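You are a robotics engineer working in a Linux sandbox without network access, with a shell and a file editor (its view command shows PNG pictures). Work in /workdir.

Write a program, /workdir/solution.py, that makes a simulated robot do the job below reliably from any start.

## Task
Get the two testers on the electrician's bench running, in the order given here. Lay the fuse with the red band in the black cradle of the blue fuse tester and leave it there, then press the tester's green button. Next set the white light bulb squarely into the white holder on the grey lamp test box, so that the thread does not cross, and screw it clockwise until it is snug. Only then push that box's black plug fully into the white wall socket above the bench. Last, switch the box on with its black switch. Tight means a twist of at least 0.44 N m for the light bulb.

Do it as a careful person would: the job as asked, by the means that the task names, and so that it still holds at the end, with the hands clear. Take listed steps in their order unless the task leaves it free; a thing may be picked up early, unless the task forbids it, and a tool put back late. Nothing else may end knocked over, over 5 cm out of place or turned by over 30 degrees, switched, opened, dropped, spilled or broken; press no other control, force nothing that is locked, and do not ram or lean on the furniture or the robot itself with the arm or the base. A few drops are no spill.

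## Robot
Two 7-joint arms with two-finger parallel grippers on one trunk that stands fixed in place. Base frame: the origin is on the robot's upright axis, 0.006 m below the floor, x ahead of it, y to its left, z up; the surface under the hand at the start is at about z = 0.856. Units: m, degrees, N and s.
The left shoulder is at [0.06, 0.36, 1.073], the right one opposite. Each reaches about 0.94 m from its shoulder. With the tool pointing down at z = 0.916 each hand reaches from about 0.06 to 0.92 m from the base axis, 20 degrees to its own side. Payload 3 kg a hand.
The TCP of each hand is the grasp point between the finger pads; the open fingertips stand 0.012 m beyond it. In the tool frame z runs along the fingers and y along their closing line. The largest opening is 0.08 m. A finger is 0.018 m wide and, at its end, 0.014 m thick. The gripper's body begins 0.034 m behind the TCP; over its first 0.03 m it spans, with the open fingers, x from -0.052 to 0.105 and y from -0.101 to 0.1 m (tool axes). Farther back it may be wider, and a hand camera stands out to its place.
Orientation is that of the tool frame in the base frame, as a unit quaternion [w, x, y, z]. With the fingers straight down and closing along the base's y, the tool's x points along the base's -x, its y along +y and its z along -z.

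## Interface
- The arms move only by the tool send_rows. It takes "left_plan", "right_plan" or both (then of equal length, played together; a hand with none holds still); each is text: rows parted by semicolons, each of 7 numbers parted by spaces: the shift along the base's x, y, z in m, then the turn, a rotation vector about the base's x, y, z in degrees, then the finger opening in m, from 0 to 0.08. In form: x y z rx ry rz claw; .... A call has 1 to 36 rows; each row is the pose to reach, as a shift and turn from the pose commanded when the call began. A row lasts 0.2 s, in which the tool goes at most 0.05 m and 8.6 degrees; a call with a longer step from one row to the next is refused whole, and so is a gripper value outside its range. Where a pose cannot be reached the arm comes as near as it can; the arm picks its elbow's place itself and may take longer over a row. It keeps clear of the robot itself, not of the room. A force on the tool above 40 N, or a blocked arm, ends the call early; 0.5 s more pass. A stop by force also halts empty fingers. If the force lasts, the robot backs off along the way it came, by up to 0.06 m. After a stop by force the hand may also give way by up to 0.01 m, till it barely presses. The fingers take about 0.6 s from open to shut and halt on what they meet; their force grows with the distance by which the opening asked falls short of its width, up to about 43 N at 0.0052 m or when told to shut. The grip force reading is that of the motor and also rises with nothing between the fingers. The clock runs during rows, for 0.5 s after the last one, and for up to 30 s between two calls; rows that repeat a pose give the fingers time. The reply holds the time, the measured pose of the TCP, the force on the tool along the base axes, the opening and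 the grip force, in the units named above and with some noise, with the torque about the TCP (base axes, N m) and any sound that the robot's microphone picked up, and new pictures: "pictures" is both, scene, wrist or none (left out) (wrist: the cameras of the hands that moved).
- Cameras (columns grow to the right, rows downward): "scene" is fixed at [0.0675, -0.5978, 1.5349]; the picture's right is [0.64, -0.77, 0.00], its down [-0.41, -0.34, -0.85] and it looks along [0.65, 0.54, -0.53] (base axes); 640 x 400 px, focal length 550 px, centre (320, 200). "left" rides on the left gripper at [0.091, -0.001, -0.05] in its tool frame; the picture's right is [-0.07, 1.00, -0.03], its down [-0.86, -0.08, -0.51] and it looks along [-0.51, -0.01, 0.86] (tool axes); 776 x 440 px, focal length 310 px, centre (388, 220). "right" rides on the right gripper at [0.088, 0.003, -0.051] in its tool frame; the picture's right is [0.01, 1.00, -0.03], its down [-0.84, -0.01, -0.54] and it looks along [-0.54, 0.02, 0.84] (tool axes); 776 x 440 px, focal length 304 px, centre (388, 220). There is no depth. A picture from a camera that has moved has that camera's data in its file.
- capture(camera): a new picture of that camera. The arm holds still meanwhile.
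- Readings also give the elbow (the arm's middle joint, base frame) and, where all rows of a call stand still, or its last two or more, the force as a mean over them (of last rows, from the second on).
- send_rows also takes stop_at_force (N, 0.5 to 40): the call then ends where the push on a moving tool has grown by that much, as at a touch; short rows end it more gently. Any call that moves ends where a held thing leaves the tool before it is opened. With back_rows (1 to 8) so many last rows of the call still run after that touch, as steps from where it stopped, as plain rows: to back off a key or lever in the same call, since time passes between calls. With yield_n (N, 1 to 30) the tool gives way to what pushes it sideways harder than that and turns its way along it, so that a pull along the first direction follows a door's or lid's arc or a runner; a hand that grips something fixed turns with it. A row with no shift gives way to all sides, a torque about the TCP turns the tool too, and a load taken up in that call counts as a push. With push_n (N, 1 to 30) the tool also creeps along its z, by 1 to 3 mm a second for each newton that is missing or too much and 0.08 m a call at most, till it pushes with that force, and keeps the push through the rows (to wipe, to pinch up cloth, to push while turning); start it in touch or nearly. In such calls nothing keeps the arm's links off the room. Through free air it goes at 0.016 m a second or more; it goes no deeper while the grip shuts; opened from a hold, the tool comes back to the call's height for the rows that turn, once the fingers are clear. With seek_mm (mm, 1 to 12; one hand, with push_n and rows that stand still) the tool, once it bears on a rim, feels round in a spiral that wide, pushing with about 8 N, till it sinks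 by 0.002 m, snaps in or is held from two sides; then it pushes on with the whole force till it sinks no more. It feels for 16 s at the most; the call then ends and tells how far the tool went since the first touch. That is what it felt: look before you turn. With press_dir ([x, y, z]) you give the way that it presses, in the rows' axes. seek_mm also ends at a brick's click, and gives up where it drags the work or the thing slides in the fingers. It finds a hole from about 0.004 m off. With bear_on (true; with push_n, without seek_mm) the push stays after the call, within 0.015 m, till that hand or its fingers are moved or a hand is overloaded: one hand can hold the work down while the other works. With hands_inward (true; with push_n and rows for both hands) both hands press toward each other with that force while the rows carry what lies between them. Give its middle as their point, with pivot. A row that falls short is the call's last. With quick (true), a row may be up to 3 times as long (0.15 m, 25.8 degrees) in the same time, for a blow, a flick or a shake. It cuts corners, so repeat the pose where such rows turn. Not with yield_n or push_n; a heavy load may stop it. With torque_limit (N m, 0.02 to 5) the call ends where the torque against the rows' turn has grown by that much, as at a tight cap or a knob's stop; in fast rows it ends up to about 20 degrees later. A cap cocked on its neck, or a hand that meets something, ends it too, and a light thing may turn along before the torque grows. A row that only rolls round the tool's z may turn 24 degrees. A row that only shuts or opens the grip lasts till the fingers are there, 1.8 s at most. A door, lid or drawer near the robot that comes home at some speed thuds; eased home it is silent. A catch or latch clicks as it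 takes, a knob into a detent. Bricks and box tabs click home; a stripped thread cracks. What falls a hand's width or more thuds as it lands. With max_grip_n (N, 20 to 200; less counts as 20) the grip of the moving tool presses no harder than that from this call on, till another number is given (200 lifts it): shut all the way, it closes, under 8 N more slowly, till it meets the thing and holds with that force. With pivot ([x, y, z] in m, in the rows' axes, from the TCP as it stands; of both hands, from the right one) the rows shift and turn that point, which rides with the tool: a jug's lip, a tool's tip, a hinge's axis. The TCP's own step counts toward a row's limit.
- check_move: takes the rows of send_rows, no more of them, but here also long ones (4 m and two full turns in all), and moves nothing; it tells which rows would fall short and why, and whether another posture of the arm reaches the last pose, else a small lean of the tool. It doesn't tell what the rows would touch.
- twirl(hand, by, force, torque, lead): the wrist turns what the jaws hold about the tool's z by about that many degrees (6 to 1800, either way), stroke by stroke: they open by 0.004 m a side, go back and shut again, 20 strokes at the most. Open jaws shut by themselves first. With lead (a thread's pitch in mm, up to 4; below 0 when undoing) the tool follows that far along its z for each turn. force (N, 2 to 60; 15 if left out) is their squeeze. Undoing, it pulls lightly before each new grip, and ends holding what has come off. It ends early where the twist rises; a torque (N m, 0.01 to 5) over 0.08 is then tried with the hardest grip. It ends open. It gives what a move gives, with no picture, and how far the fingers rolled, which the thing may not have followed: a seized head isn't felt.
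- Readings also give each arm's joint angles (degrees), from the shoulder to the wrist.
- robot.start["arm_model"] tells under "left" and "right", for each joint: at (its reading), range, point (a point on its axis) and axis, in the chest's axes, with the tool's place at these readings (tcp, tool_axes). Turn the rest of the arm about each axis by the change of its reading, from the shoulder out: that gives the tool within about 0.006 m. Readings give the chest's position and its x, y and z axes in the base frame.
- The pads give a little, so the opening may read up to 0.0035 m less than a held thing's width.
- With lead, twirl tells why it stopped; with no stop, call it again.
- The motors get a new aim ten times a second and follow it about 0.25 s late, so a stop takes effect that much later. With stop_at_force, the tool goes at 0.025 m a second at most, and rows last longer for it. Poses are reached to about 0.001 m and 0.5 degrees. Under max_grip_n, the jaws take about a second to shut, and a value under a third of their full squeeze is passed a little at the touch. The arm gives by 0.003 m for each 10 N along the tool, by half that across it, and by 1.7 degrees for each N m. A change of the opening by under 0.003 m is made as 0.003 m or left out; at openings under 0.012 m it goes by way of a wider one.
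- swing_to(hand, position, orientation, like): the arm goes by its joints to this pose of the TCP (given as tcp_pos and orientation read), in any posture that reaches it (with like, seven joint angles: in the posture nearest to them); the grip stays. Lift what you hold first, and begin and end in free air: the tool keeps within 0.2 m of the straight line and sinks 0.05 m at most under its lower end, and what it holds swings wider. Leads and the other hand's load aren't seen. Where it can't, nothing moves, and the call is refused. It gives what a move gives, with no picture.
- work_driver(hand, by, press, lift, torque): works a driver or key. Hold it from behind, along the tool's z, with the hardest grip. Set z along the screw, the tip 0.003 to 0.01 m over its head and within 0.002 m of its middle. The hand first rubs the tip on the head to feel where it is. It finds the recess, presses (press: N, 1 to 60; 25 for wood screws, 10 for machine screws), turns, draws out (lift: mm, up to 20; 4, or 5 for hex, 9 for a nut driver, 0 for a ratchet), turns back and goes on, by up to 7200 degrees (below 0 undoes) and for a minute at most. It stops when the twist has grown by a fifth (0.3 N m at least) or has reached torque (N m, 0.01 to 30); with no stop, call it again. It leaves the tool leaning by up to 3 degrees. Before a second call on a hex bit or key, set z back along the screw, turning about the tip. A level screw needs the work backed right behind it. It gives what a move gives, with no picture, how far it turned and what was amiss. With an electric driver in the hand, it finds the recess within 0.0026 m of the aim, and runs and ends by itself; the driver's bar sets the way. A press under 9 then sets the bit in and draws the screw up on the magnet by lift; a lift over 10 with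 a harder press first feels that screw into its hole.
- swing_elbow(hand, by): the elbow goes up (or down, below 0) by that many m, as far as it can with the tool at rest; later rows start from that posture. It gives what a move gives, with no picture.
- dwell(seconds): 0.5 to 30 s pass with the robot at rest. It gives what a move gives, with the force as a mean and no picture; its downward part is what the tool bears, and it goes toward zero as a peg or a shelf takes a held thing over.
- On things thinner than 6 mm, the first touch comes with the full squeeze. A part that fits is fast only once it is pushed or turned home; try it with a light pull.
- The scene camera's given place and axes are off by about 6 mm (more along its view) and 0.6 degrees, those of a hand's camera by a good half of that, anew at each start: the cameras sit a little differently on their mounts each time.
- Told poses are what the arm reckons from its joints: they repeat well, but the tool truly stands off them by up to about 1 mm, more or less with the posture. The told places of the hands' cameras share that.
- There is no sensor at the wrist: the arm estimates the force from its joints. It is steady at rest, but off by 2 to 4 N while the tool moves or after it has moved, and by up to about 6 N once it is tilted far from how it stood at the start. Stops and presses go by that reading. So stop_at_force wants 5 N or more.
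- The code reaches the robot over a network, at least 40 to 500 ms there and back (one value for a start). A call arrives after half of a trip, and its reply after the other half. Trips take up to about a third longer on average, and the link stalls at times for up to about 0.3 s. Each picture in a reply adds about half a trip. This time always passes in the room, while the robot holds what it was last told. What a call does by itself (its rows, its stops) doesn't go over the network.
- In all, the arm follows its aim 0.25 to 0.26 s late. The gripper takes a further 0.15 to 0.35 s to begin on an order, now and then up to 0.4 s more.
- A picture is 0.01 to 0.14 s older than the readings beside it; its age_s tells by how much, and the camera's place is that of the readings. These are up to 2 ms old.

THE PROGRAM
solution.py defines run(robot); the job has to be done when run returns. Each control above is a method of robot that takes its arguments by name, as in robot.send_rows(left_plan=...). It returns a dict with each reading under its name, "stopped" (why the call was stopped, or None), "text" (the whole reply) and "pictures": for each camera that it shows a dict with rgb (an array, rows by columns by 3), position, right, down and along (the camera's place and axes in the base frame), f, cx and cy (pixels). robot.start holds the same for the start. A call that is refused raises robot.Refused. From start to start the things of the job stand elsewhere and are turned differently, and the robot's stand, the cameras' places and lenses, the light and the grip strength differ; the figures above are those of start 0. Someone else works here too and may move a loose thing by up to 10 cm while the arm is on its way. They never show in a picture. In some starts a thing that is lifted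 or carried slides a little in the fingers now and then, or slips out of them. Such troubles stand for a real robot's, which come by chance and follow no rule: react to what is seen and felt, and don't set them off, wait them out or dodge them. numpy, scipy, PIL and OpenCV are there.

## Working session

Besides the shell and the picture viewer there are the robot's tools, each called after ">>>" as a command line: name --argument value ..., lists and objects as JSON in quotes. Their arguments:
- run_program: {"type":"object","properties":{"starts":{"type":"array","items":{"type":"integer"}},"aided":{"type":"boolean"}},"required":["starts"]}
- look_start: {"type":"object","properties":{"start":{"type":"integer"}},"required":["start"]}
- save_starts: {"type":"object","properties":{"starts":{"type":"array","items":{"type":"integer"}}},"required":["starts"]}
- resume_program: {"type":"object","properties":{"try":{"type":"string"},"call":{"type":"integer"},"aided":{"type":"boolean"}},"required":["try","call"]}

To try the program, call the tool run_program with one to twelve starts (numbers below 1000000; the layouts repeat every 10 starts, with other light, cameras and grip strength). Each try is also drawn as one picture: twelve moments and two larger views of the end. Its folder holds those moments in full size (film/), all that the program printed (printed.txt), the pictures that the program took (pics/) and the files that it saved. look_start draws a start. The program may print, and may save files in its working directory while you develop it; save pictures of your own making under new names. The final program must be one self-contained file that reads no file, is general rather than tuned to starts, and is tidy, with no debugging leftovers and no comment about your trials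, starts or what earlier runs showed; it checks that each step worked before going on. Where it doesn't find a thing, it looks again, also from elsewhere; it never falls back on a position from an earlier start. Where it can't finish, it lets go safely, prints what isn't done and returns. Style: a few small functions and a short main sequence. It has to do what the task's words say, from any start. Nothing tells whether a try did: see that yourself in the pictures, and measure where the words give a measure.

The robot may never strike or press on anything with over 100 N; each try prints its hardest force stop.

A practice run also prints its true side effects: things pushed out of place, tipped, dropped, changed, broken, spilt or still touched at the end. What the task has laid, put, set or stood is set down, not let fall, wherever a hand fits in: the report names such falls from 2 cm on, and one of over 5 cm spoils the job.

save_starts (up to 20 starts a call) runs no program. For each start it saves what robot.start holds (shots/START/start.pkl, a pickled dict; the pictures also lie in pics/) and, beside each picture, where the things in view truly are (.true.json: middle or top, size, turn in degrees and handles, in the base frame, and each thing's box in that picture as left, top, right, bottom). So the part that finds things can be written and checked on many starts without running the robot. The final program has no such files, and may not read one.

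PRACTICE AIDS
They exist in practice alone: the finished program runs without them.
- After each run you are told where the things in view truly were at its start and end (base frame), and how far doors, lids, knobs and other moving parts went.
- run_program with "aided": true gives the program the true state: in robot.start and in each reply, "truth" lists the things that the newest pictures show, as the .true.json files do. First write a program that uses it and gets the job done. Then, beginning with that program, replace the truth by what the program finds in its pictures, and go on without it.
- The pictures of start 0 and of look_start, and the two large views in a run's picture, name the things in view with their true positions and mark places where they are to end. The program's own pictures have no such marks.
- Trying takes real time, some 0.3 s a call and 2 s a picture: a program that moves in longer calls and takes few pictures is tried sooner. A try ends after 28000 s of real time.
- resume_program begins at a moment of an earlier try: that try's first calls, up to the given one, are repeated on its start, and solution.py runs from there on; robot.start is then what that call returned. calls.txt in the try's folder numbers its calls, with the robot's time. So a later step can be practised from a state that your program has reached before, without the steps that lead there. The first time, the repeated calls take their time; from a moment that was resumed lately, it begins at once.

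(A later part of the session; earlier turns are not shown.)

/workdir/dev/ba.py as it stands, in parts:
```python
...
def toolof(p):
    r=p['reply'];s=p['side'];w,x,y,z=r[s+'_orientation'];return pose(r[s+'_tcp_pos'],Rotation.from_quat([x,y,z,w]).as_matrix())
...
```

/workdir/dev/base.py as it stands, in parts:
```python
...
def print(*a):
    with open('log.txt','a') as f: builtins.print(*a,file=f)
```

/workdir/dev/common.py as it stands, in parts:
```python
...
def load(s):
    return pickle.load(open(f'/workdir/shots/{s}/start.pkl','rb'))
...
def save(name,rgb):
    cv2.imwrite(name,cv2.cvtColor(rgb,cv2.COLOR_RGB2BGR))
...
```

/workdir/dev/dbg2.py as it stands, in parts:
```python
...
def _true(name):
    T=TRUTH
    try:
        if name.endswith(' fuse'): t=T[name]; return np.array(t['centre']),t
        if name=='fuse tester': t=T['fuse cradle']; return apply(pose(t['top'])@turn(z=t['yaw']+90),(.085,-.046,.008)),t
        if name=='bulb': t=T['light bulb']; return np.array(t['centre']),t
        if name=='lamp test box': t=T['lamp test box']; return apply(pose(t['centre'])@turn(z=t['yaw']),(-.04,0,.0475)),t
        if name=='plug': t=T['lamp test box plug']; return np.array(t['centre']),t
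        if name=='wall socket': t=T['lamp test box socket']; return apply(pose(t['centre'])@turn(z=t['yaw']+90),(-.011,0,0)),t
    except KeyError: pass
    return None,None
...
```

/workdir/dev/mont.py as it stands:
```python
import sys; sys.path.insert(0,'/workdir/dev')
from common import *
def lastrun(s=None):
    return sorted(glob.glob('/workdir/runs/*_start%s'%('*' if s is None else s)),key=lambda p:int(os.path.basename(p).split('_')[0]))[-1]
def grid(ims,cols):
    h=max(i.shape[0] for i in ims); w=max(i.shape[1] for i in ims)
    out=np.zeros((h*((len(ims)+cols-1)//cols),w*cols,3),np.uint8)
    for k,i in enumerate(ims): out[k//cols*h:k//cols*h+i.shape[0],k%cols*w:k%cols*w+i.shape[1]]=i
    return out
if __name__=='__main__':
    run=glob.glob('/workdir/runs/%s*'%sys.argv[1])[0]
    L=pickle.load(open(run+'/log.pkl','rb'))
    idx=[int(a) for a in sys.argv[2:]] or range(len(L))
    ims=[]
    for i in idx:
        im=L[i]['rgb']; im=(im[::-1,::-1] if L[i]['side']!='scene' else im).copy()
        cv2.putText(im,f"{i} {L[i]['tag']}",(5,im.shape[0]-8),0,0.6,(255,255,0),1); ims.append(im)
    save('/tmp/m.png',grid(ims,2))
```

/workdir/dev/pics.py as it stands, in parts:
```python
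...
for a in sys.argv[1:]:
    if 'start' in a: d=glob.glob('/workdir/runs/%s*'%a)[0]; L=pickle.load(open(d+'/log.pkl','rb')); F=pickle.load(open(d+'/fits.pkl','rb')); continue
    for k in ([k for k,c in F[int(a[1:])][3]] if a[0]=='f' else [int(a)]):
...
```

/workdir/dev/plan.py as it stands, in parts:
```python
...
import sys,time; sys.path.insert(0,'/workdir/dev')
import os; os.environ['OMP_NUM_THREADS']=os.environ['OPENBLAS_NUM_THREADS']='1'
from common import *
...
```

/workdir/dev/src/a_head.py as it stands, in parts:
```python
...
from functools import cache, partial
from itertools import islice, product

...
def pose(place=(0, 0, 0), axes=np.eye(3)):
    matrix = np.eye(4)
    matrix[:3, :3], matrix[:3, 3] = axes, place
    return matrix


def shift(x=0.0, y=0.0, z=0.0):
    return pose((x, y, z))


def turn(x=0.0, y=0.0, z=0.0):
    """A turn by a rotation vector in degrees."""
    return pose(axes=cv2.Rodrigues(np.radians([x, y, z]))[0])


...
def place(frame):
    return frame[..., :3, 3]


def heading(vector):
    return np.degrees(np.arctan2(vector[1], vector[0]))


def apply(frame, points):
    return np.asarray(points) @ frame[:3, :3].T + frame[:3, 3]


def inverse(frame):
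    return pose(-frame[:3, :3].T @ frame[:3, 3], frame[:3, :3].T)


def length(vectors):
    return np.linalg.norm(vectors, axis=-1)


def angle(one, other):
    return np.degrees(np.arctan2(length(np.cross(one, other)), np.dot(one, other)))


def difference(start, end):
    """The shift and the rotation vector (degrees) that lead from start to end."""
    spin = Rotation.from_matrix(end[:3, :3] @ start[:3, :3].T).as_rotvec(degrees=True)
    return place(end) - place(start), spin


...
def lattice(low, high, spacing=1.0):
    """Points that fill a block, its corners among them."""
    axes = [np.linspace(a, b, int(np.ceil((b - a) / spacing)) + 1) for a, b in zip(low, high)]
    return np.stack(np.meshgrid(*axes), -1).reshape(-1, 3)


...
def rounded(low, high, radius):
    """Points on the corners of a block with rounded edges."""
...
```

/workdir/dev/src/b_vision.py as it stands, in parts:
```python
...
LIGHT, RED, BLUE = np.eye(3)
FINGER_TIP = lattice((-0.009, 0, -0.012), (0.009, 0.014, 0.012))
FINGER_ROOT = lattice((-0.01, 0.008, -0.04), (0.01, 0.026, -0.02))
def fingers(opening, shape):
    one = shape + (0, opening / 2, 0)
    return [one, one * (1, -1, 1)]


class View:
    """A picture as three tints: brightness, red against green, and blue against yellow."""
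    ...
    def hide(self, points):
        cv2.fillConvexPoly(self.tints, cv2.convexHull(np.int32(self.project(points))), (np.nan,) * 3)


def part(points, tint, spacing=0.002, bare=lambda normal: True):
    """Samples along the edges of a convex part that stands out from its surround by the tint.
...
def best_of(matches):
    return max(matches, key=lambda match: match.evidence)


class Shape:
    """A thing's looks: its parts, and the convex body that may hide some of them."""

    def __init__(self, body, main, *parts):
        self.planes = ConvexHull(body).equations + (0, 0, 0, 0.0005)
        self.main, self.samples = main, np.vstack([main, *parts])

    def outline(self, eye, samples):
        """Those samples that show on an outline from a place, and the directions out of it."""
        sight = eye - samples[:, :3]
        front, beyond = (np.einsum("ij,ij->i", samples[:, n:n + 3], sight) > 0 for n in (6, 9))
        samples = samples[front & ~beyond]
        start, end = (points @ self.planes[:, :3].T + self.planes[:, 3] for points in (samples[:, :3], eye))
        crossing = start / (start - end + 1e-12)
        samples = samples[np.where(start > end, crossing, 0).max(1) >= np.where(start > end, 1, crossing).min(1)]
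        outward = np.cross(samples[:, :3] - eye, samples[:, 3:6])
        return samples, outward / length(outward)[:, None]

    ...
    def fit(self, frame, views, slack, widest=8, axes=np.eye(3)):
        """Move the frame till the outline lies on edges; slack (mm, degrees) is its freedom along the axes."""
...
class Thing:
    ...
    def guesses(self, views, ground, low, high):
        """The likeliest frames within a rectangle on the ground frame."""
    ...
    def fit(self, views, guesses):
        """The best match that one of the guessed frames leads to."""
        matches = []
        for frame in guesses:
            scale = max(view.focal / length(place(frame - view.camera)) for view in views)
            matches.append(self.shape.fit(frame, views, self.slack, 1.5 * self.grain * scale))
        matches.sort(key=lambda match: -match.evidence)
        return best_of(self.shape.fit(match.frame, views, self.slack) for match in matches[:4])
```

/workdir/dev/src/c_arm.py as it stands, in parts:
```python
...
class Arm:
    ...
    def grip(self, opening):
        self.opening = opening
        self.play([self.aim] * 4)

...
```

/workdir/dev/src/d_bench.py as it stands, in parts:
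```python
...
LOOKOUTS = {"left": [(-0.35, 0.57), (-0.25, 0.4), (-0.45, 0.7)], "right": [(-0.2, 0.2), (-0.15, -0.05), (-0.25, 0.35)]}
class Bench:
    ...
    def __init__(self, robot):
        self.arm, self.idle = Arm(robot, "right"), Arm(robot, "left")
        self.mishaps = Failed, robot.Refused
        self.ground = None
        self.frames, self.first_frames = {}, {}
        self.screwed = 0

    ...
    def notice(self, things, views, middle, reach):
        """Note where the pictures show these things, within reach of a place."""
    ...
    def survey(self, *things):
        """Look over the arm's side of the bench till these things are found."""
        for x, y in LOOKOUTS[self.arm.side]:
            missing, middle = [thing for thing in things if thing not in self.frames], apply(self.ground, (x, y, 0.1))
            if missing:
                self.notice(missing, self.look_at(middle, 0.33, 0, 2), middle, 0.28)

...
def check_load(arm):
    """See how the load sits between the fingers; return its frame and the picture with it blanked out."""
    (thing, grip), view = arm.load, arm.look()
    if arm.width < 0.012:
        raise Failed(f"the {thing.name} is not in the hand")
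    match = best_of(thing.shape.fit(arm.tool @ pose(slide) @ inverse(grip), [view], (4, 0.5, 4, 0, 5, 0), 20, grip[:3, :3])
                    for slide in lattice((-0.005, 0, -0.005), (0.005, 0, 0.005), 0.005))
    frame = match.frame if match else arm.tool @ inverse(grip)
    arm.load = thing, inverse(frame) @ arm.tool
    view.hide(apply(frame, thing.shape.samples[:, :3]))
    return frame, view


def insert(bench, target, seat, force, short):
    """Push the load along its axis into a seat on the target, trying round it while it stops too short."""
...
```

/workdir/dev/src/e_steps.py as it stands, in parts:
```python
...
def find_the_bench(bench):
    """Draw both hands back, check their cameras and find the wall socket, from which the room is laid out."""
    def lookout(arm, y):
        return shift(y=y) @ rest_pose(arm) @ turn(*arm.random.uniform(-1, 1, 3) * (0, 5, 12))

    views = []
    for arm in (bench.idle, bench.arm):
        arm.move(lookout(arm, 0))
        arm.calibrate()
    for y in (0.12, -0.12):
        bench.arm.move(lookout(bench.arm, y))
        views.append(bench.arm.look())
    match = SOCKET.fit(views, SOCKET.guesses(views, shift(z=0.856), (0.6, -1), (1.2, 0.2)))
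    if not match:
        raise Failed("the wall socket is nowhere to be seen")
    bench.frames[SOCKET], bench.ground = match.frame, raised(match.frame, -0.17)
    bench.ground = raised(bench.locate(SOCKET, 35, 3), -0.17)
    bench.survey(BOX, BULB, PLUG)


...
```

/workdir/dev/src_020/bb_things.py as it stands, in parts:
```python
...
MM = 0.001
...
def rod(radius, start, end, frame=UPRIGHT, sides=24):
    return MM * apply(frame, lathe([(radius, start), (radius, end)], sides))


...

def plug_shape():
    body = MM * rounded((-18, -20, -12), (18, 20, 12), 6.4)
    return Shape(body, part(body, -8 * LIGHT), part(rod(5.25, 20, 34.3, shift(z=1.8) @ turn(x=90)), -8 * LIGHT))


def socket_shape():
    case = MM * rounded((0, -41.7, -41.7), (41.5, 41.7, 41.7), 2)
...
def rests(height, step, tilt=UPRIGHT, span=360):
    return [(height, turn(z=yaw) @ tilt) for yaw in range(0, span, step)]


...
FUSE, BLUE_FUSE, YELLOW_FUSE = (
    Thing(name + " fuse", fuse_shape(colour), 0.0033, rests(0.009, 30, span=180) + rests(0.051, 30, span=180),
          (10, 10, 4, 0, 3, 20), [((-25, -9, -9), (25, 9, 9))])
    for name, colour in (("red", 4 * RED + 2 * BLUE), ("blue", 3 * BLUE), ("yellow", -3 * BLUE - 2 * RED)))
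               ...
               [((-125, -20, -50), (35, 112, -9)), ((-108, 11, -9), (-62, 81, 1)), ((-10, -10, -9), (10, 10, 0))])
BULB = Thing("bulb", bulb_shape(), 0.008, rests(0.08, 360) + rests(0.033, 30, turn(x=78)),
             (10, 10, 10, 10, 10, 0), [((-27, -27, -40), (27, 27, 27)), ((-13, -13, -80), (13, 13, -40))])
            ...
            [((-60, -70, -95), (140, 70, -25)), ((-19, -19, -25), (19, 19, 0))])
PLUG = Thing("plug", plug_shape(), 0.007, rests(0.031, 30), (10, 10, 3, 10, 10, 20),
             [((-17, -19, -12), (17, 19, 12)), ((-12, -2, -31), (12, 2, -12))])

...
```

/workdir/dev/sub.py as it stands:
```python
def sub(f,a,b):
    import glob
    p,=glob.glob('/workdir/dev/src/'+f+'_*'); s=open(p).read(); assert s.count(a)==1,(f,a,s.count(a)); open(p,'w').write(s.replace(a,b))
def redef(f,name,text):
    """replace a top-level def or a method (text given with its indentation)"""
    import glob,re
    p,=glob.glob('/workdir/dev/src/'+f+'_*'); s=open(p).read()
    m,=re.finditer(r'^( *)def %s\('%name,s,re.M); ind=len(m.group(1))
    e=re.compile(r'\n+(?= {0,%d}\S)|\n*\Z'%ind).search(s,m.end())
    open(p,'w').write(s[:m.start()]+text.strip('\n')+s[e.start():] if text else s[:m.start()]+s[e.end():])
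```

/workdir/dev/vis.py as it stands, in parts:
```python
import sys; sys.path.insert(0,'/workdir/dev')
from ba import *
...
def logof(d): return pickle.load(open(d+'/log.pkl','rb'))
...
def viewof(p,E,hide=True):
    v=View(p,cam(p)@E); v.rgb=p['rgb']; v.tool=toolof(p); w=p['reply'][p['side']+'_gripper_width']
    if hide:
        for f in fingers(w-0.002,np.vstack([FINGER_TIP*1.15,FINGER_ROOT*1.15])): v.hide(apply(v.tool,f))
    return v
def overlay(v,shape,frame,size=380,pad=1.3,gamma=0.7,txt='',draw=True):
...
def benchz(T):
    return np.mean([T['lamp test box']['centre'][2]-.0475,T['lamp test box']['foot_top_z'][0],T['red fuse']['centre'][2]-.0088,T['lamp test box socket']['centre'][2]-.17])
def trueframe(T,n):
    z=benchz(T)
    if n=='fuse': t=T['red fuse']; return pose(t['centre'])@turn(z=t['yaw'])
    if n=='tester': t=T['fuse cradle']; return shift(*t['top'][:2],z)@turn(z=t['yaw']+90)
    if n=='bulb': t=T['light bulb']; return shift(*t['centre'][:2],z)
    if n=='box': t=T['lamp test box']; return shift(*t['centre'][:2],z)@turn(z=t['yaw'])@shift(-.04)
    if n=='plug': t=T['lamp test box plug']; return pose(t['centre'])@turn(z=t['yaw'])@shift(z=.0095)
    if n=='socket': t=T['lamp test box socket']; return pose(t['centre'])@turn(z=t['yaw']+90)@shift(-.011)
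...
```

```bash
cd /workdir && cat > dev/cases.py <<'E'
"""recorded fits of the runs, with the truth at that time"""
import sys; sys.path.insert(0,'/workdir/dev')
import os; os.environ['OMP_NUM_THREADS']=os.environ['OPENBLAS_NUM_THREADS']='1'
from vis import *
NAME={'red fuse':'red fuse','blue fuse':'blue fuse','yellow fuse':'yellow fuse','bulb':'light bulb','plug':'lamp test box plug','lamp test box':'lamp test box','fuse tester':'fuse cradle','wall socket':'lamp test box socket'}
class C: pass
def cases(name,kinds,runs):
    for d in sorted(sum((glob.glob('/workdir/runs/%s*'%r) for r in runs),[])):
        if not os.path.exists(d+'/fits.pkl'): continue
        L=logof(d)
        for i,(kind,n,fr,V) in enumerate(pickle.load(open(d+'/fits.pkl','rb'))):
            if n!=name or kind not in kinds: continue
            c=C(); c.id='%s#%d'%(d.split('/')[-1].replace('_start','_'),i); c.kind=kind; c.frame=fr; c.views=[]
            for k,cm in V:
                p=L[k]; v=View(p,cm); v.rgb=p['rgb']; v.tool=toolof(p); v.width=p['reply'][p['side']+'_gripper_width']
                for f in fingers(v.width-0.001,1.1*np.vstack([FINGER_TIP,FINGER_ROOT])): v.hide(apply(v.tool,f))
                c.views.append(v)
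            T=L[V[-1][0]]['truth']; c.t=T.get(NAME[name]); c.T=T
            t=L[-1]['truth'].get('lamp test box socket')
            if t is None or c.t is None: continue
            c.ground=pose(t['centre'])@turn(z=t['yaw']+90)@shift(-.011,0,-.17)
            yield c
E
cat > /tmp/t.py <<'E'
import sys; sys.path.insert(0,'/workdir/dev')
from cases import *
ims=[]
for c in cases('plug',('fit','held'),('020','021')):
    F=c.frame; print(c.id,c.kind,((apply(F,(0,0,-.0095))-c.t['centre'])*1000).round(0),'%.0f %.0f'%(heading(F[:,0]),angle(F[:3,2],(0,0,1))),{k:v for k,v in c.t.items() if k in('yaw','tilt','size')})
    if c.id.startswith('021_1'): ims+=[overlay(v,PLUG.shape,F,300,2.2,.6,c.id+c.kind,draw=False) for v in c.views]
print(c.t)
save('/tmp/m.png',grid(ims[:20],5))
E
python3 /tmp/t.py
```

```text
020_0#3 fit [-1.  3. -2.] 150 4 {'size': [0.036, 0.04, 0.043], 'yaw': 152.0, 'tilt': 1}
020_2#3 fit [-1.  1. -0.] -142 1 {'size': [0.036, 0.04, 0.043], 'yaw': -141.0, 'tilt': 1}
020_2#34 fit [-1.  0. -0.] -141 4 {'size': [0.036, 0.04, 0.043], 'yaw': -141.0, 'tilt': 3}
020_2#36 held [-0. -1. -0.] -141 4 {'size': [0.036, 0.04, 0.043], 'yaw': -141.0, 'tilt': 3}
020_2#37 held [ 0.  0. -0.] -96 89 {'size': [0.036, 0.04, 0.043], 'yaw': -96.0, 'tilt': 89}
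020_2#39 fit [-0.  0. -1.] -95 89 {'size': [0.036, 0.04, 0.043], 'yaw': -96.0, 'tilt': 90}
020_9#3 fit [-137.  924.    3.] 160 7 {'size': [0.036, 0.04, 0.043], 'yaw': 161.0, 'tilt': 0}
021_1#4 fit [ 3.  0. -5.] -61 2 {'size': [0.036, 0.04, 0.043], 'yaw': -61.0, 'tilt': 1}
021_1#6 fit [ 0.  0. -1.] -61 2 {'size': [0.036, 0.04, 0.043], 'yaw': -61.0, 'tilt': 1}
021_1#18 fit [ 0.  0. -1.] -61 2 {'size': [0.036, 0.04, 0.043], 'yaw': -61.0, 'tilt': 1}
021_1#20 held [-2. -1. -1.] -61 2 {'size': [0.036, 0.04, 0.043], 'yaw': -57.0, 'tilt': 11}
021_1#21 fit [ 4. -1. -2.] 159 30 {'size': [0.036, 0.04, 0.043], 'yaw': -15.0, 'tilt': 35}
021_1#22 fit [-1.  1. -1.] 165 36 {'size': [0.036, 0.04, 0.043], 'yaw': -15.0, 'tilt': 35}
021_1#24 held [-1. -1.  1.] 165 36 {'size': [0.036, 0.04, 0.043], 'yaw': -15.0, 'tilt': 36}
021_1#25 held [-0. -0. -0.] -92 91 {'size': [0.036, 0.04, 0.043], 'yaw': 89.0, 'tilt': 90}
021_1#27 fit [-0.  1. -2.] -91 90 {'size': [0.036, 0.04, 0.043], 'yaw': 90.0, 'tilt': 91}
021_1#28 fit [-1.  0. -2.] -91 90 {'size': [0.036, 0.04, 0.043], 'yaw': 90.0, 'tilt': 91}
021_1#30 fit [-0.  0. -2.] -90 90 {'size': [0.036, 0.04, 0.043], 'yaw': 90.0, 'tilt': 91}
021_1#31 fit [-0.  1. -2.] -90 91 {'size': [0.036, 0.04, 0.043], 'yaw': 90.0, 'tilt': 91}
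021_1#33 fit [-0.  1. -2.] -90 90 {'size': [0.036, 0.04, 0.043], 'yaw': 90.0, 'tilt': 91}
021_1#34 fit [-0.  0. -2.] -90 90 {'size': [0.036, 0.04, 0.043], 'yaw': 90.0, 'tilt': 91}
021_1#36 fit [-0.  1. -2.] -90 90 {'size': [0.036, 0.04, 0.043], 'yaw': 90.0, 'tilt': 91}
021_1#37 fit [-1.  1. -2.] -90 91 {'size': [0.036, 0.04, 0.043], 'yaw': 90.0, 'tilt': 91}
021_1#39 fit [-0.  1. -2.] -90 90 {'size': [0.036, 0.04, 0.043], 'yaw': 90.0, 'tilt': 91}
021_3#4 fit [-2. -1.  1.] 111 15 {'size': [0.036, 0.04, 0.043], 'yaw': 113.0, 'tilt': 14}
021_3#6 fit [-0. -0. -0.] 114 14 {'size': [0.036, 0.04, 0.043], 'yaw': 113.0, 'tilt': 14}
021_3#16 fit [-8. -4.  2.] -166 21 {'size': [0.036, 0.04, 0.043], 'yaw': 103.0, 'tilt': 45}
021_3#17 fit [-16.  -2.   6.] 72 30 {'size': [0.036, 0.04, 0.043], 'yaw': 103.0, 'tilt': 45}
021_3#18 fit [-1. -0. -1.] 102 45 {'size': [0.036, 0.04, 0.043], 'yaw': 103.0, 'tilt': 45}
021_3#20 held [-0. -0.  0.] 102 45 {'size': [0.036, 0.04, 0.043], 'yaw': 102.0, 'tilt': 45}
021_3#21 fit [-0.  0.  0.] 93 4 {'size': [0.036, 0.04, 0.043], 'yaw': 94.0, 'tilt': 4}
021_3#23 held [-3. -1.  0.] 93 25 {'size': [0.036, 0.04, 0.043], 'yaw': 93.0, 'tilt': 31}
021_3#24 held [-2. -1. -1.] 93 29 {'size': [0.036, 0.04, 0.043], 'yaw': 93.0, 'tilt': 31}
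021_3#25 fit [-1. -1.  0.] 79 29 {'size': [0.036, 0.04, 0.043], 'yaw': 79.0, 'tilt': 30}
021_3#27 held [-0.  7.  5.] 80 27 {'size': [0.036, 0.04, 0.043], 'yaw': 107.0, 'tilt': 4}
021_3#28 fit [-1. -0.  0.] 90 19 {'size': [0.036, 0.04, 0.043], 'yaw': 91.0, 'tilt': 19}
021_3#30 held [-1.  1.  0.] 90 16 {'size': [0.036, 0.04, 0.043], 'yaw': 93.0, 'tilt': 18}
021_3#31 held [-0.  1. -0.] -93 89 {'size': [0.036, 0.04, 0.043], 'yaw': -95.0, 'tilt': 88}
021_3#33 fit [-2. -1.  0.] -96 90 {'size': [0.036, 0.04, 0.043], 'yaw': -95.0, 'tilt': 90}
021_3#34 fit [-1. -1. -0.] -96 90 {'size': [0.036, 0.04, 0.043], 'yaw': -95.0, 'tilt': 90}
021_3#36 fit [-1. -0. -0.] -94 90 {'size': [0.036, 0.04, 0.043], 'yaw': -93.0, 'tilt': 90}
021_4#4 fit [-0.  1. -0.] 19 21 {'size': [0.036, 0.04, 0.043], 'yaw': 19.0, 'tilt': 21}
021_4#6 fit [ 1. -0.  0.] 18 20 {'size': [0.036, 0.04, 0.043], 'yaw': 19.0, 'tilt': 21}
021_4#17 fit [0. 0. 0.] 18 20 {'size': [0.036, 0.04, 0.043], 'yaw': 18.0, 'tilt': 21}
021_4#19 held [ 3. -1.  0.] 18 21 {'size': [0.036, 0.04, 0.043], 'yaw': 18.0, 'tilt': 21}
021_4#20 fit [-1.  1.  0.] -16 27 {'size': [0.036, 0.04, 0.043], 'yaw': -16.0, 'tilt': 27}
021_4#22 held [1. 1. 1.] -16 27 {'size': [0.036, 0.04, 0.043], 'yaw': -16.0, 'tilt': 27}
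021_4#23 held [0. 0. 1.] -85 90 {'size': [0.036, 0.04, 0.043], 'yaw': -85.0, 'tilt': 90}
021_4#25 fit [-1.  0.  0.] -84 90 {'size': [0.036, 0.04, 0.043], 'yaw': -85.0, 'tilt': 90}
{'name': 'lamp test box plug', 'centre': [0.951, -0.327, 1.01], 'size': [0.036, 0.04, 0.043], 'yaw': -85.0, 'tilt': 90, 'foot_top_z': [0.99, 1.03]}
```

View /tmp/m.png

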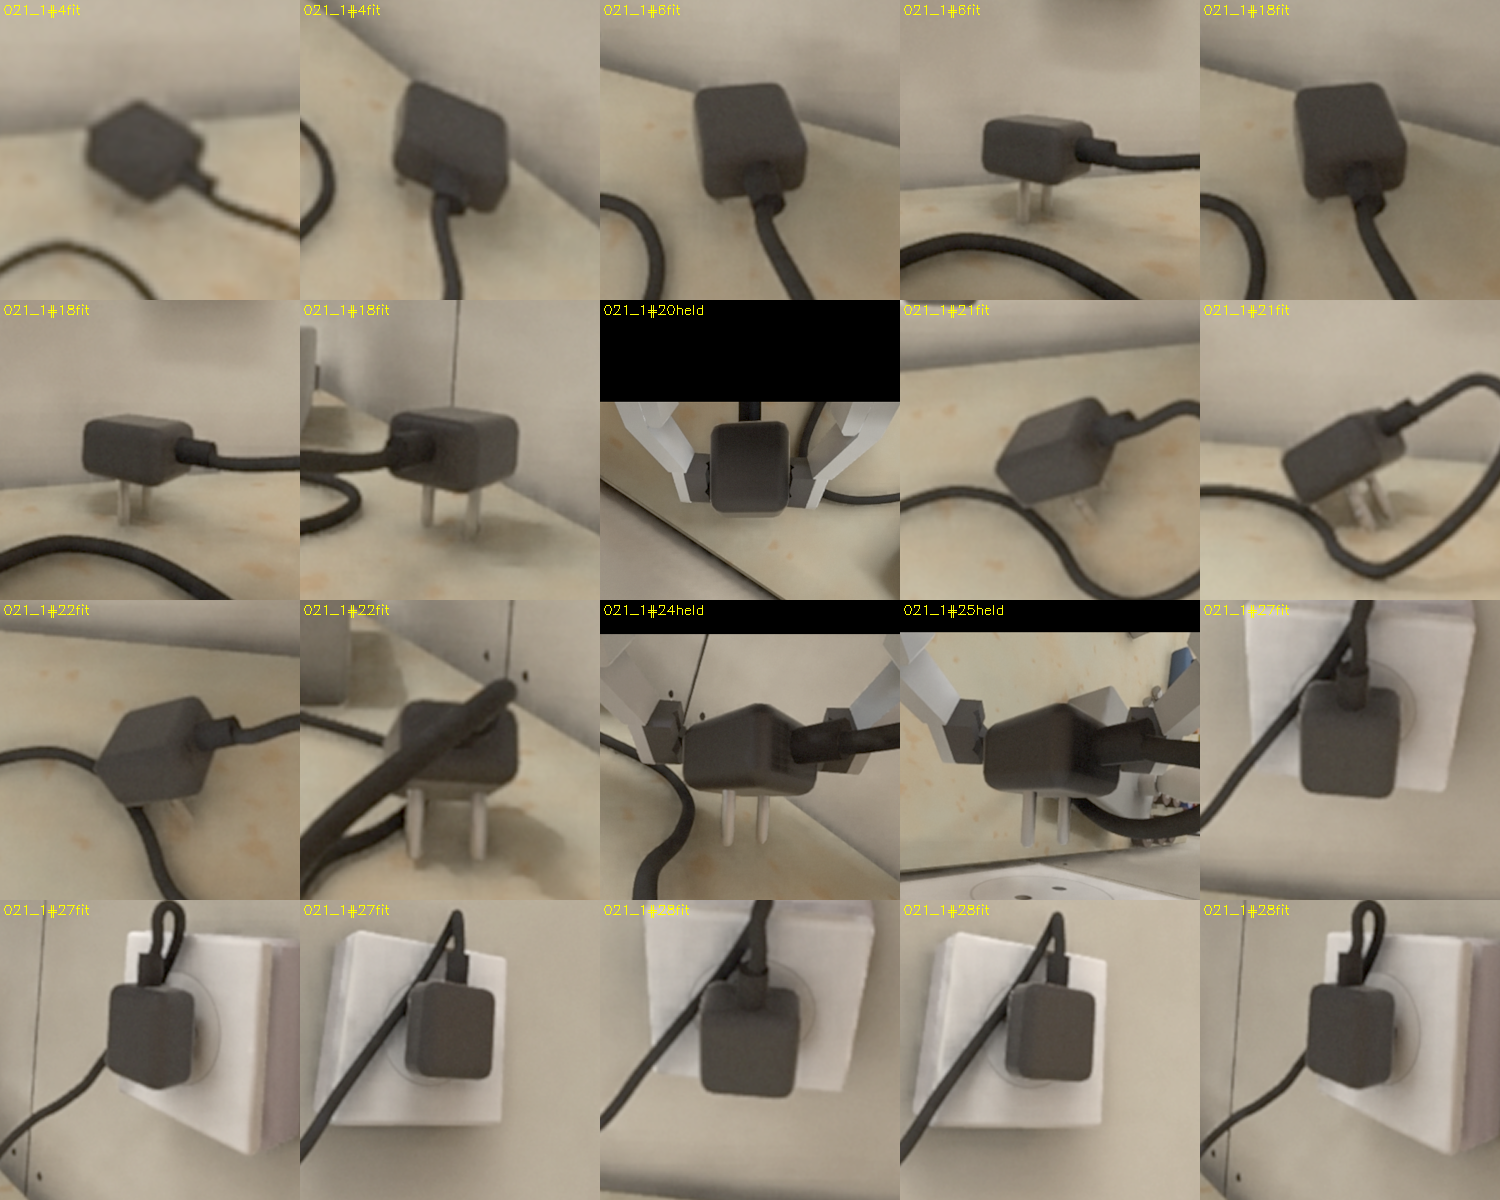

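```bash
cd /workdir && cat > /tmp/e.py <<'E'
import sys; sys.path.insert(0,'/workdir/dev')
from sub import *
sub('b','''        """The best match that one of the guessed frames leads to."""''','''        """The best match that one of the guessed frames leads to, whichever way round."""''')
sub('b','''        matches.sort(key=lambda match: -match.evidence)
        return best_of(self.shape.fit(match.frame, views, self.slack) for match in matches[:4])
''','''        frames = [match.frame for match in sorted(matches, key=lambda match: -match.evidence)[:4]]
        frames += [frames[0] @ turn(z=yaw) for yaw in (90, 180, 270)]
        return best_of(self.shape.fit(frame, views, self.slack) for frame in frames)
''')
sub('bb','''0.007, rests(0.031, 30), (10, 10, 3, 10, 10, 20),
             [(''','''0.007,
             rests(0.031, 30) + rests(0.025, 30, turn(x=35)) + rests(0.025, 30, turn(x=-35)),
             (10, 10, 3, 10, 10, 20), [(''')
E
python3 /tmp/e.py
cat > /tmp/t.py <<'E'
import sys,time; sys.path.insert(0,'/workdir/dev')
from cases import *
def show(c,m,off): F=m.frame; return '%s %.0f/%.0f sup %.2f ev %.0f'%(((apply(F,off)-c.t['centre'])*1000).round(0),(heading(F[:,0])-c.t['yaw']+180)%360-180,angle(F[:3,2],(0,0,1))-c.t['tilt'],m.support,m.evidence)
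for c in cases('plug',('fit',),('020','021')):
    if c.t['tilt']>80: continue
    t=time.time(); mid=apply(inverse(c.ground),c.t['centre'])[:2]+np.random.uniform(-.02,.02,2)
    m=PLUG.fit(c.views,PLUG.guesses(c.views,c.ground,mid-.057,mid+.057)); f=PLUG.shape.fit(m.frame@turn(z=180),c.views,PLUG.slack)
    print(c.id,len(c.views),show(c,m,(0,0,-.0095)),'flip ev %.0f'%f.evidence,'%.1fs'%(time.time()-t))
E
python3 /tmp/t.py
```

```text
020_0#3 2 [-1.  3. -2.] -2/3 sup 0.82 ev 118 flip ev 83 0.8s
020_2#3 2 [ 1. -4. -4.] -1/-0 sup 0.76 ev 56 flip ev 49 0.8s
020_2#34 3 [-1.  0. -0.] -0/1 sup 0.72 ev 134 flip ev 92 1.3s
020_9#3 2 [-1. -0. -1.] 4/5 sup 0.78 ev 39 flip ev 27 0.8s
021_1#4 2 [ 3.  0. -5.] -0/1 sup 0.78 ev 108 flip ev 90 0.8s
021_1#6 2 [ 0.  0. -1.] 0/1 sup 0.78 ev 108 flip ev 88 0.9s
021_1#18 3 [ 0.  0. -1.] 0/1 sup 0.77 ev 159 flip ev 137 1.3s
021_1#21 2 [ 2.  2. -3.] -1/1 sup 0.56 ev 55 flip ev 41 0.9s
021_1#22 2 [-1.  1. -1.] -0/1 sup 0.64 ev 75 flip ev 71 0.9s
021_3#4 2 [-2. -1.  1.] -2/1 sup 0.83 ev 111 flip ev 80 0.8s
021_3#6 2 [-0. -0. -0.] 1/0 sup 0.79 ev 96 flip ev 72 0.9s
021_3#16 3 [-1. -0. -0.] -1/-0 sup 0.56 ev 61 flip ev 34 1.5s
021_3#17 2 [-0. -2. -0.] -4/5 sup 0.81 ev 76 flip ev 53 0.8s
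021_3#18 3 [-1. -0. -1.] -1/-0 sup 0.63 ev 99 flip ev 52 1.4s
021_3#21 2 [-0.  0.  0.] -1/-0 sup 0.83 ev 103 flip ev 73 0.9s
021_3#25 3 [-1. -1.  0.] 0/-1 sup 0.70 ev 120 flip ev 68 1.4s
021_3#28 2 [-1. -0.  0.] -1/-0 sup 0.72 ev 88 flip ev 53 0.9s
021_4#4 2 [-0.  1. -0.] 0/0 sup 0.89 ev 120 flip ev 94 0.8s
021_4#6 2 [ 1. -0.  0.] -1/-1 sup 0.80 ev 95 flip ev 70 0.9s
021_4#17 3 [0. 0. 0.] -0/-1 sup 0.82 ev 156 flip ev 122 1.3s
021_4#20 2 [-0.  1.  0.] -0/-0 sup 0.87 ev 114 flip ev 82 0.8s
```

```bash
cd /workdir && cat > /tmp/t.py <<'E'
import sys,time; sys.path.insert(0,'/workdir/dev')
from cases import *
def show(c,m,off): F=m.frame; return '%s %.0f/%.0f sup %.2f ev %.0f'%(((apply(F,off)-c.t['centre'])*1000).round(0),(heading(F[:,0])-c.t['yaw']+180)%360-180,angle(F[:3,2],(0,0,1))-c.t['tilt'],m.support,m.evidence)
body = MM * rounded((-18, -20, -12), (18, 20, 12), 6.4); out=shift(z=1.8) @ turn(x=90)
PLUG.shape=Shape(body, part(body, -8 * LIGHT), part(rod(5.25, 20, 34.3, out), -8 * LIGHT,0.001),part(rod(3, 34.3, 42, out), -8 * LIGHT,0.002,lambda n:abs(n[1])<.5))
for c in cases('plug',('fit',),sys.argv[1:]):
    if c.t['tilt']>80: continue
    t=time.time(); mid=apply(inverse(c.ground),c.t['centre'])[:2]+np.random.uniform(-.02,.02,2)
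    m=PLUG.fit(c.views,PLUG.guesses(c.views,c.ground,mid-.057,mid+.057)); f=PLUG.shape.fit(m.frame@turn(z=180),c.views,PLUG.slack); s=''
    if c.id[-2:] in('#3','#4'):
        G=[g for g in PLUG.guesses(c.views,c.ground,(-.48,-.3),(-.02,.48)) if length(place(g)-c.t['centre'])>.05]; b=PLUG.fit(c.views,G); s='FALSE '+show(c,b,(0,0,0))
    print(c.id,len(c.views),show(c,m,(0,0,-.0095)),'flip ev %.0f'%f.evidence,'%.1fs'%(time.time()-t),s)
E
python3 /tmp/t.py 020 021_start1 > /tmp/o1 & python3 /tmp/t.py 021_start3 021_start4; wait; cat /tmp/o1
```

```text
021_3#4 2 [-2. -1.  1.] -1/1 sup 0.78 ev 132 flip ev 56 4.3s FALSE [ 28. 418. -13.] -31/14 sup 0.52 ev 50
021_3#6 2 [-0. -0. -0.] 1/1 sup 0.70 ev 100 flip ev 42 1.1s 
021_3#16 3 [-1. -0. -0.] -1/-0 sup 0.53 ev 73 flip ev 25 1.8s 
021_3#17 2 [-1. -1. -0.] -2/4 sup 0.72 ev 91 flip ev 42 1.0s 
021_3#18 3 [-1. -0. -1.] -1/0 sup 0.58 ev 113 flip ev 18 1.6s 
021_3#21 2 [-0.  0.  0.] -1/-0 sup 0.77 ev 115 flip ev 54 1.1s 
021_3#25 3 [-1. -1.  0.] 0/-0 sup 0.65 ev 140 flip ev 27 1.6s 
021_3#28 2 [-1. -0. -0.] -0/0 sup 0.66 ev 103 flip ev 24 1.1s 
021_4#4 2 [-0.  1. -0.] 1/0 sup 0.80 ev 131 flip ev 82 4.6s FALSE [ 37. 109.  -7.] -106/10 sup 0.42 ev 26
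021_4#6 2 [ 1. -0.  0.] -0/-1 sup 0.74 ev 102 flip ev 44 1.1s 
021_4#17 3 [0. 0. 0.] -0/-1 sup 0.74 ev 165 flip ev 94 1.6s 
021_4#20 2 [-0.  1.  0.] -0/-0 sup 0.78 ev 120 flip ev 55 1.1s 
020_0#3 2 [-1.  2. -2.] -2/4 sup 0.75 ev 139 flip ev 59 3.7s FALSE [-238.  231.    2.] 122/31 sup 0.41 ev 14
020_2#3 2 [-1.  2.  0.] -1/-0 sup 0.68 ev 62 flip ev 44 4.3s FALSE [178. 367. -19.] -110/38 sup 0.56 ev 46
020_2#34 3 [-1.  0. -0.] -0/0 sup 0.64 ev 145 flip ev 63 1.6s 
020_9#3 2 [-0. -1. -1.] 4/5 sup 0.77 ev 52 flip ev 30 4.7s FALSE [ 15. 311.   8.] 30/33 sup 0.44 ev 32
021_1#4 2 [ 3. -0. -5.] -0/1 sup 0.67 ev 112 flip ev 72 4.4s FALSE [ 49. 120.  -2.] 147/40 sup 0.55 ev 38
021_1#6 2 [ 0.  0. -1.] 0/1 sup 0.67 ev 113 flip ev 71 1.1s 
021_1#18 3 [ 0.  0. -1.] 0/1 sup 0.66 ev 159 flip ev 120 1.6s 
021_1#21 2 [ 2.  2. -3.] 0/0 sup 0.49 ev 50 flip ev 30 1.0s 
021_1#22 2 [-1.  1. -1.] -180/1 sup 0.64 ev 70 flip ev 67 1.1s 
```

```bash
cd /workdir && cat > /tmp/e.py <<'E'
import sys; sys.path.insert(0,'/workdir/dev')
from sub import *
sub('b','''    """A thing's looks: its parts, and the convex body that may hide some of them."""

    def __init__(self, body, main, *parts):
        self.planes = ConvexHull(body).equations + (0, 0, 0, 0.0005)
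        self.main, self.samples = main, np.vstack([main, *parts])
''','''    """A thing's looks: its parts, and the convex body that hides those behind it (if plain, also those before it)."""

    def __init__(self, body, main, *parts, plain=False):
        self.planes = ConvexHull(body).equations + (0, 0, 0, 0.0005)
        self.main, self.samples, self.plain = main, np.vstack([main, *parts]), plain
''')
sub('b','''        samples = samples[np.where(start > end, crossing, 0).max(1) >= np.where(start > end, 1, crossing).min(1)]
''','''        enters = np.where(start > end, crossing, -1 if self.plain else 0).max(1)
        samples = samples[enters >= np.where(start > end, 1, crossing).min(1)]
''')
redef('bb','plug_shape','''
def plug_shape():
    body, outlet = MM * rounded((-18, -20, -12), (18, 20, 12), 6.4), shift(z=1.8) @ turn(x=90)
    return Shape(body, part(body, -8 * LIGHT), part(rod(5.25, 20, 34.3, outlet), -8 * LIGHT, 0.001),
                 part(rod(3, 34.3, 42, outlet), -8 * LIGHT, bare=lambda normal: abs(normal[1]) < 0.5), plain=True)
''')
sub('d','''        for x, y in LOOKOUTS[self.arm.side]:
            missing, middle = [thing for thing in things if thing not in self.frames], apply(self.ground, (x, y, 0.1))
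            if missing:
                self.notice(''','''        for _ in LOOKOUTS[self.arm.side]:
            missing = [thing for thing in things if thing not in self.frames]
            if missing:
                middle = apply(self.ground, (*next(self.lookouts[self.arm.side]), 0.1))
                self.notice(''')
sub('d','''        self.ground = None
''','''        self.lookouts = {side: cycle(spots) for side, spots in LOOKOUTS.items()}
        self.ground = None
''')
sub('a','import islice, product','import cycle, islice, product')
E
python3 /tmp/e.py; sed -i '/^body = /d; /^PLUG.shape=/d' /tmp/t.py
python3 /tmp/t.py 020 021_start1 > /tmp/o1 & python3 /tmp/t.py 021_start3 021_start4; wait; cat /tmp/o1
```

```text
021_3#4 2 [-2. -1.  1.] -2/1 sup 0.79 ev 133 flip ev 67 4.2s FALSE [ 71. 401.   3.] 121/17 sup 0.48 ev 43
021_3#6 2 [-0. -0. -0.] 1/1 sup 0.70 ev 100 flip ev 59 1.0s 
021_3#16 3 [-1. -0. -0.] -0/-0 sup 0.52 ev 67 flip ev 30 1.7s 
021_3#17 2 [-1. -2. -0.] -3/4 sup 0.75 ev 91 flip ev 44 0.9s 
021_3#18 3 [-1.  0. -1.] -1/0 sup 0.58 ev 108 flip ev 17 1.6s 
021_3#21 2 [-0.  0.  0.] -1/-0 sup 0.77 ev 115 flip ev 75 1.1s 
021_3#25 3 [-1. -1.  0.] -0/-0 sup 0.64 ev 139 flip ev 40 1.5s 
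021_3#28 2 [-1. -0. -0.] -1/0 sup 0.67 ev 101 flip ev 30 1.1s 
021_4#4 2 [-0.  1. -0.] 1/0 sup 0.80 ev 131 flip ev 101 4.3s FALSE [ 55. 145. -19.] -77/18 sup 0.56 ev 46
021_4#6 2 [ 1. -0.  0.] -0/-1 sup 0.74 ev 102 flip ev 61 1.0s 
021_4#17 3 [0. 0. 0.] -0/-1 sup 0.77 ev 167 flip ev 109 1.5s 
021_4#20 2 [-0.  1.  0.] -0/-0 sup 0.78 ev 120 flip ev 73 1.0s 
020_0#3 2 [-1.  2. -2.] -2/4 sup 0.80 ev 141 flip ev 59 3.8s FALSE [-238.  230.    1.] 125/28 sup 0.43 ev 13
020_2#3 2 [ 1. -4. -4.] -0/0 sup 0.80 ev 63 flip ev 44 4.3s FALSE [178. 367. -19.] -110/38 sup 0.56 ev 46
020_2#34 3 [-1.  0. -0.] -0/0 sup 0.68 ev 141 flip ev 69 1.6s 
020_9#3 2 [ 4. -5. -6.] 4/5 sup 0.78 ev 47 flip ev 29 4.6s FALSE [-510.  446.   13.] 66/36 sup 0.63 ev 31
021_1#4 2 [ 3.  0. -5.] -0/1 sup 0.78 ev 121 flip ev 71 4.4s FALSE [-96. 430. -14.] 4/40 sup 0.54 ev 44
021_1#6 2 [ 0.  0. -1.] 0/1 sup 0.74 ev 113 flip ev 71 1.0s 
021_1#18 3 [ 0.  0. -1.] 0/1 sup 0.76 ev 164 flip ev 120 1.5s 
021_1#21 2 [ 2.  2. -3.] -2/0 sup 0.52 ev 52 flip ev 29 1.0s 
021_1#22 2 [-1.  1. -1.] -0/1 sup 0.67 ev 82 flip ev 70 1.0s 
```

```bash
cd /workdir && cat > /tmp/e.py <<'E'
import sys; sys.path.insert(0,'/workdir/dev')
from sub import *
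sub('bb','''rests(0.025, 30, turn(x=-35)),
             (10, 10, 3, 10, 10, 20), [(''','''rests(0.025, 30, turn(x=-35))
             + rests(0.17, 360, turn(y=-90) @ turn(z=-90)),
             (10, 10, 3, 10, 10, 20), [(''')
sub('bb','rests(0.08, 360) + rests','rests(0.08, 360) + rests(0.153, 360) + rests')
sub('b','''        return best_of(self.shape.fit(frame, views, self.slack) for frame in frames)
''','''        return best_of(self.shape.fit(frame, views, self.slack) for frame in frames)

    def fit_in_hand(self, view, tool, grip):
        """The best match between the fingers, where it may have slid or pivoted since it was gripped."""
        slides = lattice((-0.005, 0, -0.005), (0.005, 0, 0.005), 0.005)
        frames = [tool @ pose(slide) @ turn(y=by) @ inverse(grip) for slide, by in product(slides, range(-28, 29, 14))]
        return best_of(self.shape.fit(frame, [view], (4, 0.5, 4, 0, 5, 0), 20, grip[:3, :3]) for frame in frames)
''')
sub('d','''    match = best_of(thing.shape.fit(arm.tool @ pose(slide) @ inverse(grip), [view], (4, 0.5, 4, 0, 5, 0), 20, grip[:3, :3])
                    for slide in lattice((-0.005, 0, -0.005), (0.005, 0, 0.005), 0.005))
    frame = match.frame if match else arm.tool @ inverse(grip)
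''','''    match = thing.fit_in_hand(view, arm.tool, grip)
    frame = match.frame if match.support > 0.33 else arm.tool @ inverse(grip)
''')
E
python3 /tmp/e.py
cat > /tmp/t.py <<'E'
import sys,time; sys.path.insert(0,'/workdir/dev')
from cases import *
def show(c,m,off): F=m.frame; return '%s %.0f/%.0f sup %.2f ev %.0f'%(((apply(F,off)-c.t['centre'])@c.views[0].tool[:3,:3]*1000).round(1),(heading(F[:,0])-c.t['yaw']+90)%180-90,angle(F[:3,2],(0,0,1))-c.t.get('tilt',0),m.support,m.evidence)
for th,off in((PLUG,-.0095),(BULB,-.0265),(FUSE,0)):
  prev=None
  for c in cases(th.name,('confirm','held'),['017','018','019','020','021']):
    v=c.views[0]
    if c.kind=='confirm': grip=inverse(c.frame)@v.tool@shift(z=.07 if th is BULB else .05); continue
    t=time.time(); m=th.fit_in_hand(v,v.tool,grip); mv,sp=difference(inverse(grip),inverse(v.tool)@m.frame); grip=inverse(m.frame)@v.tool
    print(c.id,th.name,show(c,m,(0,0,off)),'slide',(mv*1000).round(1),sp.round(0),'w %.4f'%v.width,'%.1fs'%(time.time()-t))
E
python3 /tmp/t.py
```

```text
017_5#23 plug [ 0.3 -0.6 -0.8] 1/0 sup 0.68 ev 40 slide [ 0.3  0.8 -0.7] [-0.  2. -0.] w 0.0536 0.2s
017_5#24 plug [-0.9  0.2  0.2] -2/-1 sup 0.68 ev 41 slide [ 0.1 -0.2  0.1] [-0. -2.  0.] w 0.0536 0.2s
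020_2#36 plug [ 0.7  0.3 -0.4] -1/1 sup 0.74 ev 35 slide [-0.9  0.6  0.5] [0. 1. 0.] w 0.0537 0.2s
020_2#37 plug [-0.7  0.1  0.5] -1/0 sup 0.75 ev 36 slide [-0.3  0.3  0.7] [ 0. -0. -0.] w 0.0537 0.2s
021_1#20 plug [-6.7  1.1  0.7] -3/-8 sup 0.45 ev 11 slide [-6.9  0.8  0.6] [ 0. -2. -0.] w 0.0367 0.2s
021_1#24 plug [ 0.6 -0.2 -0.8] 0/-0 sup 0.65 ev 26 slide [ 0.7  0.6 -0.7] [ 0. -0.  0.] w 0.0528 0.2s
021_1#25 plug [ 0.4  0.5 -0.7] -1/0 sup 0.47 ev 13 slide [-0.5 -0.1  0.1] [-0. -0.  0.] w 0.0528 0.2s
021_3#20 plug [-0.6  0.6 -0.1] 1/-1 sup 0.36 ev 4 slide [ 1.4 -0.2 -2.4] [-0. -1. -0.] w 0.0360 0.2s
021_3#23 plug [ 0.3 -0.4  0.7] 0/3 sup 0.74 ev 35 slide [ 6.7 -0.5  1.8] [  0. -30.   0.] w 0.0360 0.2s
021_3#24 plug [ 0.6 -0.4  0.6] 0/2 sup 0.74 ev 35 slide [ 0.2 -0.  -0.1] [-0.  1.  0.] w 0.0360 0.2s
021_3#27 plug [-4.1 -5.6 -5.6] -44/51 sup 0.11 ev -13 slide [ 4.1 -0.1 -7.9] [ 0. 31. -0.] w 0.0467 0.2s
021_3#30 plug [ 1.  -0.2 -0.6] -3/-2 sup 0.65 ev 30 slide [ 1.9  0.4 -1.1] [ 0.  4. -0.] w 0.0536 0.2s
021_3#31 plug [-0.5 -0.4 -0.1] -0/2 sup 0.49 ev 16 slide [0.2 0.1 0.1] [ 0.  1. -0.] w 0.0536 0.2s
021_4#19 plug [-2.9  0.3  1.1] -0/0 sup 0.59 ev 23 slide [-2.1 -0.6  0.7] [0. 1. 0.] w 0.0536 0.2s
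021_4#22 plug [14.1  0.3 -5.6] -0/25 sup 0.64 ev 25 slide [13.2 -0.3 -4.9] [ 0. 25. -0.] w 0.0353 0.2s
021_4#23 plug [14.2 -0.7 -5.5] 1/25 sup 0.63 ev 24 slide [ 0.3 -0.4 -0.5] [-0.  0.  0.] w 0.0357 0.2s
017_5#16 bulb [-1.  -0.4 -1.4] 2/1 sup 0.54 ev 25 slide [ 0.1 -0.4 -3. ] [ 0. -0.  0.] w 0.0569 0.3s
017_5#17 bulb [-0.7  0.1 -0.8] 1/1 sup 0.44 ev 14 slide [-1.2 -0.   1.2] [-0.  2.  0.] w 0.0569 0.3s
020_2#30 bulb [ 0.6  0.5 -0.7] 5/1 sup 0.61 ev 32 slide [ 1.3 -0.7 -1.1] [-0. -1.  0.] w 0.0580 0.3s
020_2#31 bulb [ 1.3  0.5 -2.5] 3/2 sup 0.54 ev 25 slide [ 1.   0.1 -1.5] [ 0. -2.  0.] w 0.0575 0.3s
020_9#17 bulb [-3.3  0.9 -3.6] -3/14 sup 0.66 ev 33 slide [ 3.1 -0.5  0.3] [ -0. -14.  -0.] w 0.0580 0.3s
020_9#18 bulb [-0.9 -0.1  6.6] -2/11 sup 0.64 ev 33 slide [-4.4 -0.5  1. ] [ 0. 26.  0.] w 0.0580 0.3s
020_9#20 bulb [-0.5 -0.   7.3] -2/-4 sup 0.62 ev 31 slide [-0.2 -0.  -0. ] [-0.  0. -0.] w 0.0580 0.3s
020_9#22 bulb [-0.2 -0.5  7. ] -2/-5 sup 0.60 ev 30 slide [ 0.1 -0.1 -0.1] [-0. -1. -0.] w 0.0580 0.3s
020_9#24 bulb [ 0.2 -0.4  7.1] -2/-5 sup 0.61 ev 30 slide [-0.3  0.  -0.1] [ 0.  1. -0.] w 0.0580 0.3s
020_9#26 bulb [1.7 0.5 5.2] -2/-10 sup 0.58 ev 26 slide [ 1.8  0.1 -1.4] [-0.  1.  0.] w 0.0580 0.3s
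020_9#28 bulb [-3.2 -0.5 -3.7] -2/15 sup 0.62 ev 29 slide [3.1 0.1 0.2] [  0. -27.   0.] w 0.0580 0.3s
020_9#30 bulb [-3.1  0.4 -4.6] -2/15 sup 0.65 ev 31 slide [ 0.3  0.1 -0.4] [-0.  0.  0.] w 0.0580 0.3s
020_9#32 bulb [-3.5 -0.3 -3.9] -2/14 sup 0.63 ev 29 slide [ 0.  -0.4 -0.2] [ 0.  0. -0.] w 0.0580 0.3s
021_1#10 bulb [0.  0.2 0.2] -0/3 sup 0.74 ev 33 slide [-2.4  0.3  0.7] [-0.  3.  0.] w 0.0578 0.2s
021_1#11 bulb [-3.8  0.3 -6.1] -0/14 sup 0.70 ev 31 slide [-1.9  0.1  1.4] [  0. -17.   0.] w 0.0578 0.3s
021_1#15 bulb [ 1.4 -0.5 -5.3] -0/3 sup 0.55 ev 27 slide [ 2.9  0.5 -6.3] [-0. -3. -0.] w 0.0578 0.3s
021_1#16 bulb [ 1.   0.2 -3. ] 0/1 sup 0.57 ev 32 slide [-1.2  0.1  3.3] [0. 2. 0.] w 0.0576 0.3s
021_3#13 bulb [ 1.6  0.2 -2.7] 3/3 sup 0.54 ev 23 slide [ 3.1 -1.3 -5.5] [ 0. -3.  0.] w 0.0577 0.3s
021_3#14 bulb [ 1.9  0.3 -4.7] 3/-3 sup 0.44 ev 13 slide [ 0.8 -0.4 -1.3] [0. 0. 0.] w 0.0577 0.3s
021_4#10 bulb [-0.5 -0.1 -0.1] -8/2 sup 0.58 ev 37 slide [0.2 0.2 0.4] [-0.  1.  0.] w 0.0577 0.3s
021_4#11 bulb [ 1.  -0.5 -0.5] -7/-0 sup 0.56 ev 35 slide [ 0.7 -1.  -0.4] [0. 0. 0.] w 0.0577 0.3s
021_4#13 bulb [ 0.5  0.4 -0.9] -7/-2 sup 0.58 ev 38 slide [-0.2  0.7  0.3] [ 0.  0. -0.] w 0.0577 0.3s
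021_4#15 bulb [ 0.6 -0.  -1. ] -7/-2 sup 0.54 ev 32 slide [-0.1  0.6 -0. ] [0. 0. 0.] w 0.0577 0.3s
017_5#9 red fuse [ 2.3 -0.6 -0.9] -0/3 sup 0.52 ev 14 slide [0.5 0.1 0.3] [ 0. -3. -0.] w 0.0155 0.2s
017_5#10 red fuse [1.6 0.  3.5] -1/32 sup 0.51 ev 12 slide [-1.1 -0.1  4.8] [ 0. 35. -0.] w 0.0155 0.2s
020_2#22 red fuse [-1.   0.   0.4] -1/23 sup 0.62 ev 42 slide [-3.6 -0.5  1. ] [-0. 23.  0.] w 0.0493 0.2s
020_2#23 red fuse [ 2.4  0.3 -1.3] 0/23 sup 0.56 ev 34 slide [4.1 0.4 0.5] [-0.  1. -0.] w 0.0490 0.2s
020_9#9 red fuse [ 0.4 -0.  -0.1] 0/1 sup 0.62 ev 19 slide [0.4 0.  0.6] [ 0. -1.  0.] w 0.0155 0.2s
020_9#10 red fuse [-2.1 -1.1  4.6] 0/29 sup 0.50 ev 14 slide [-1.6  0.1  4.4] [ 0. 30. -0.] w 0.0155 0.2s
```

```bash
cd /workdir && cat > /tmp/t.py <<'E'
import sys,time; sys.path.insert(0,'/workdir/dev')
from cases import *
ims=[]
for c in cases('bulb',('held',),['017','020_start2','021']):
    v=c.views[0]; ims.append(overlay(v,BULB.shape,c.frame,380,1.25,.8,c.id+' %s'%((apply(c.frame,(0,0,-.0265))-c.t['centre'])@v.tool[:3,:3]*1000).round(1)))
save('/tmp/m.png',grid(ims[:12],4))
E
python3 /tmp/t.py
```

```text
(no output)
```

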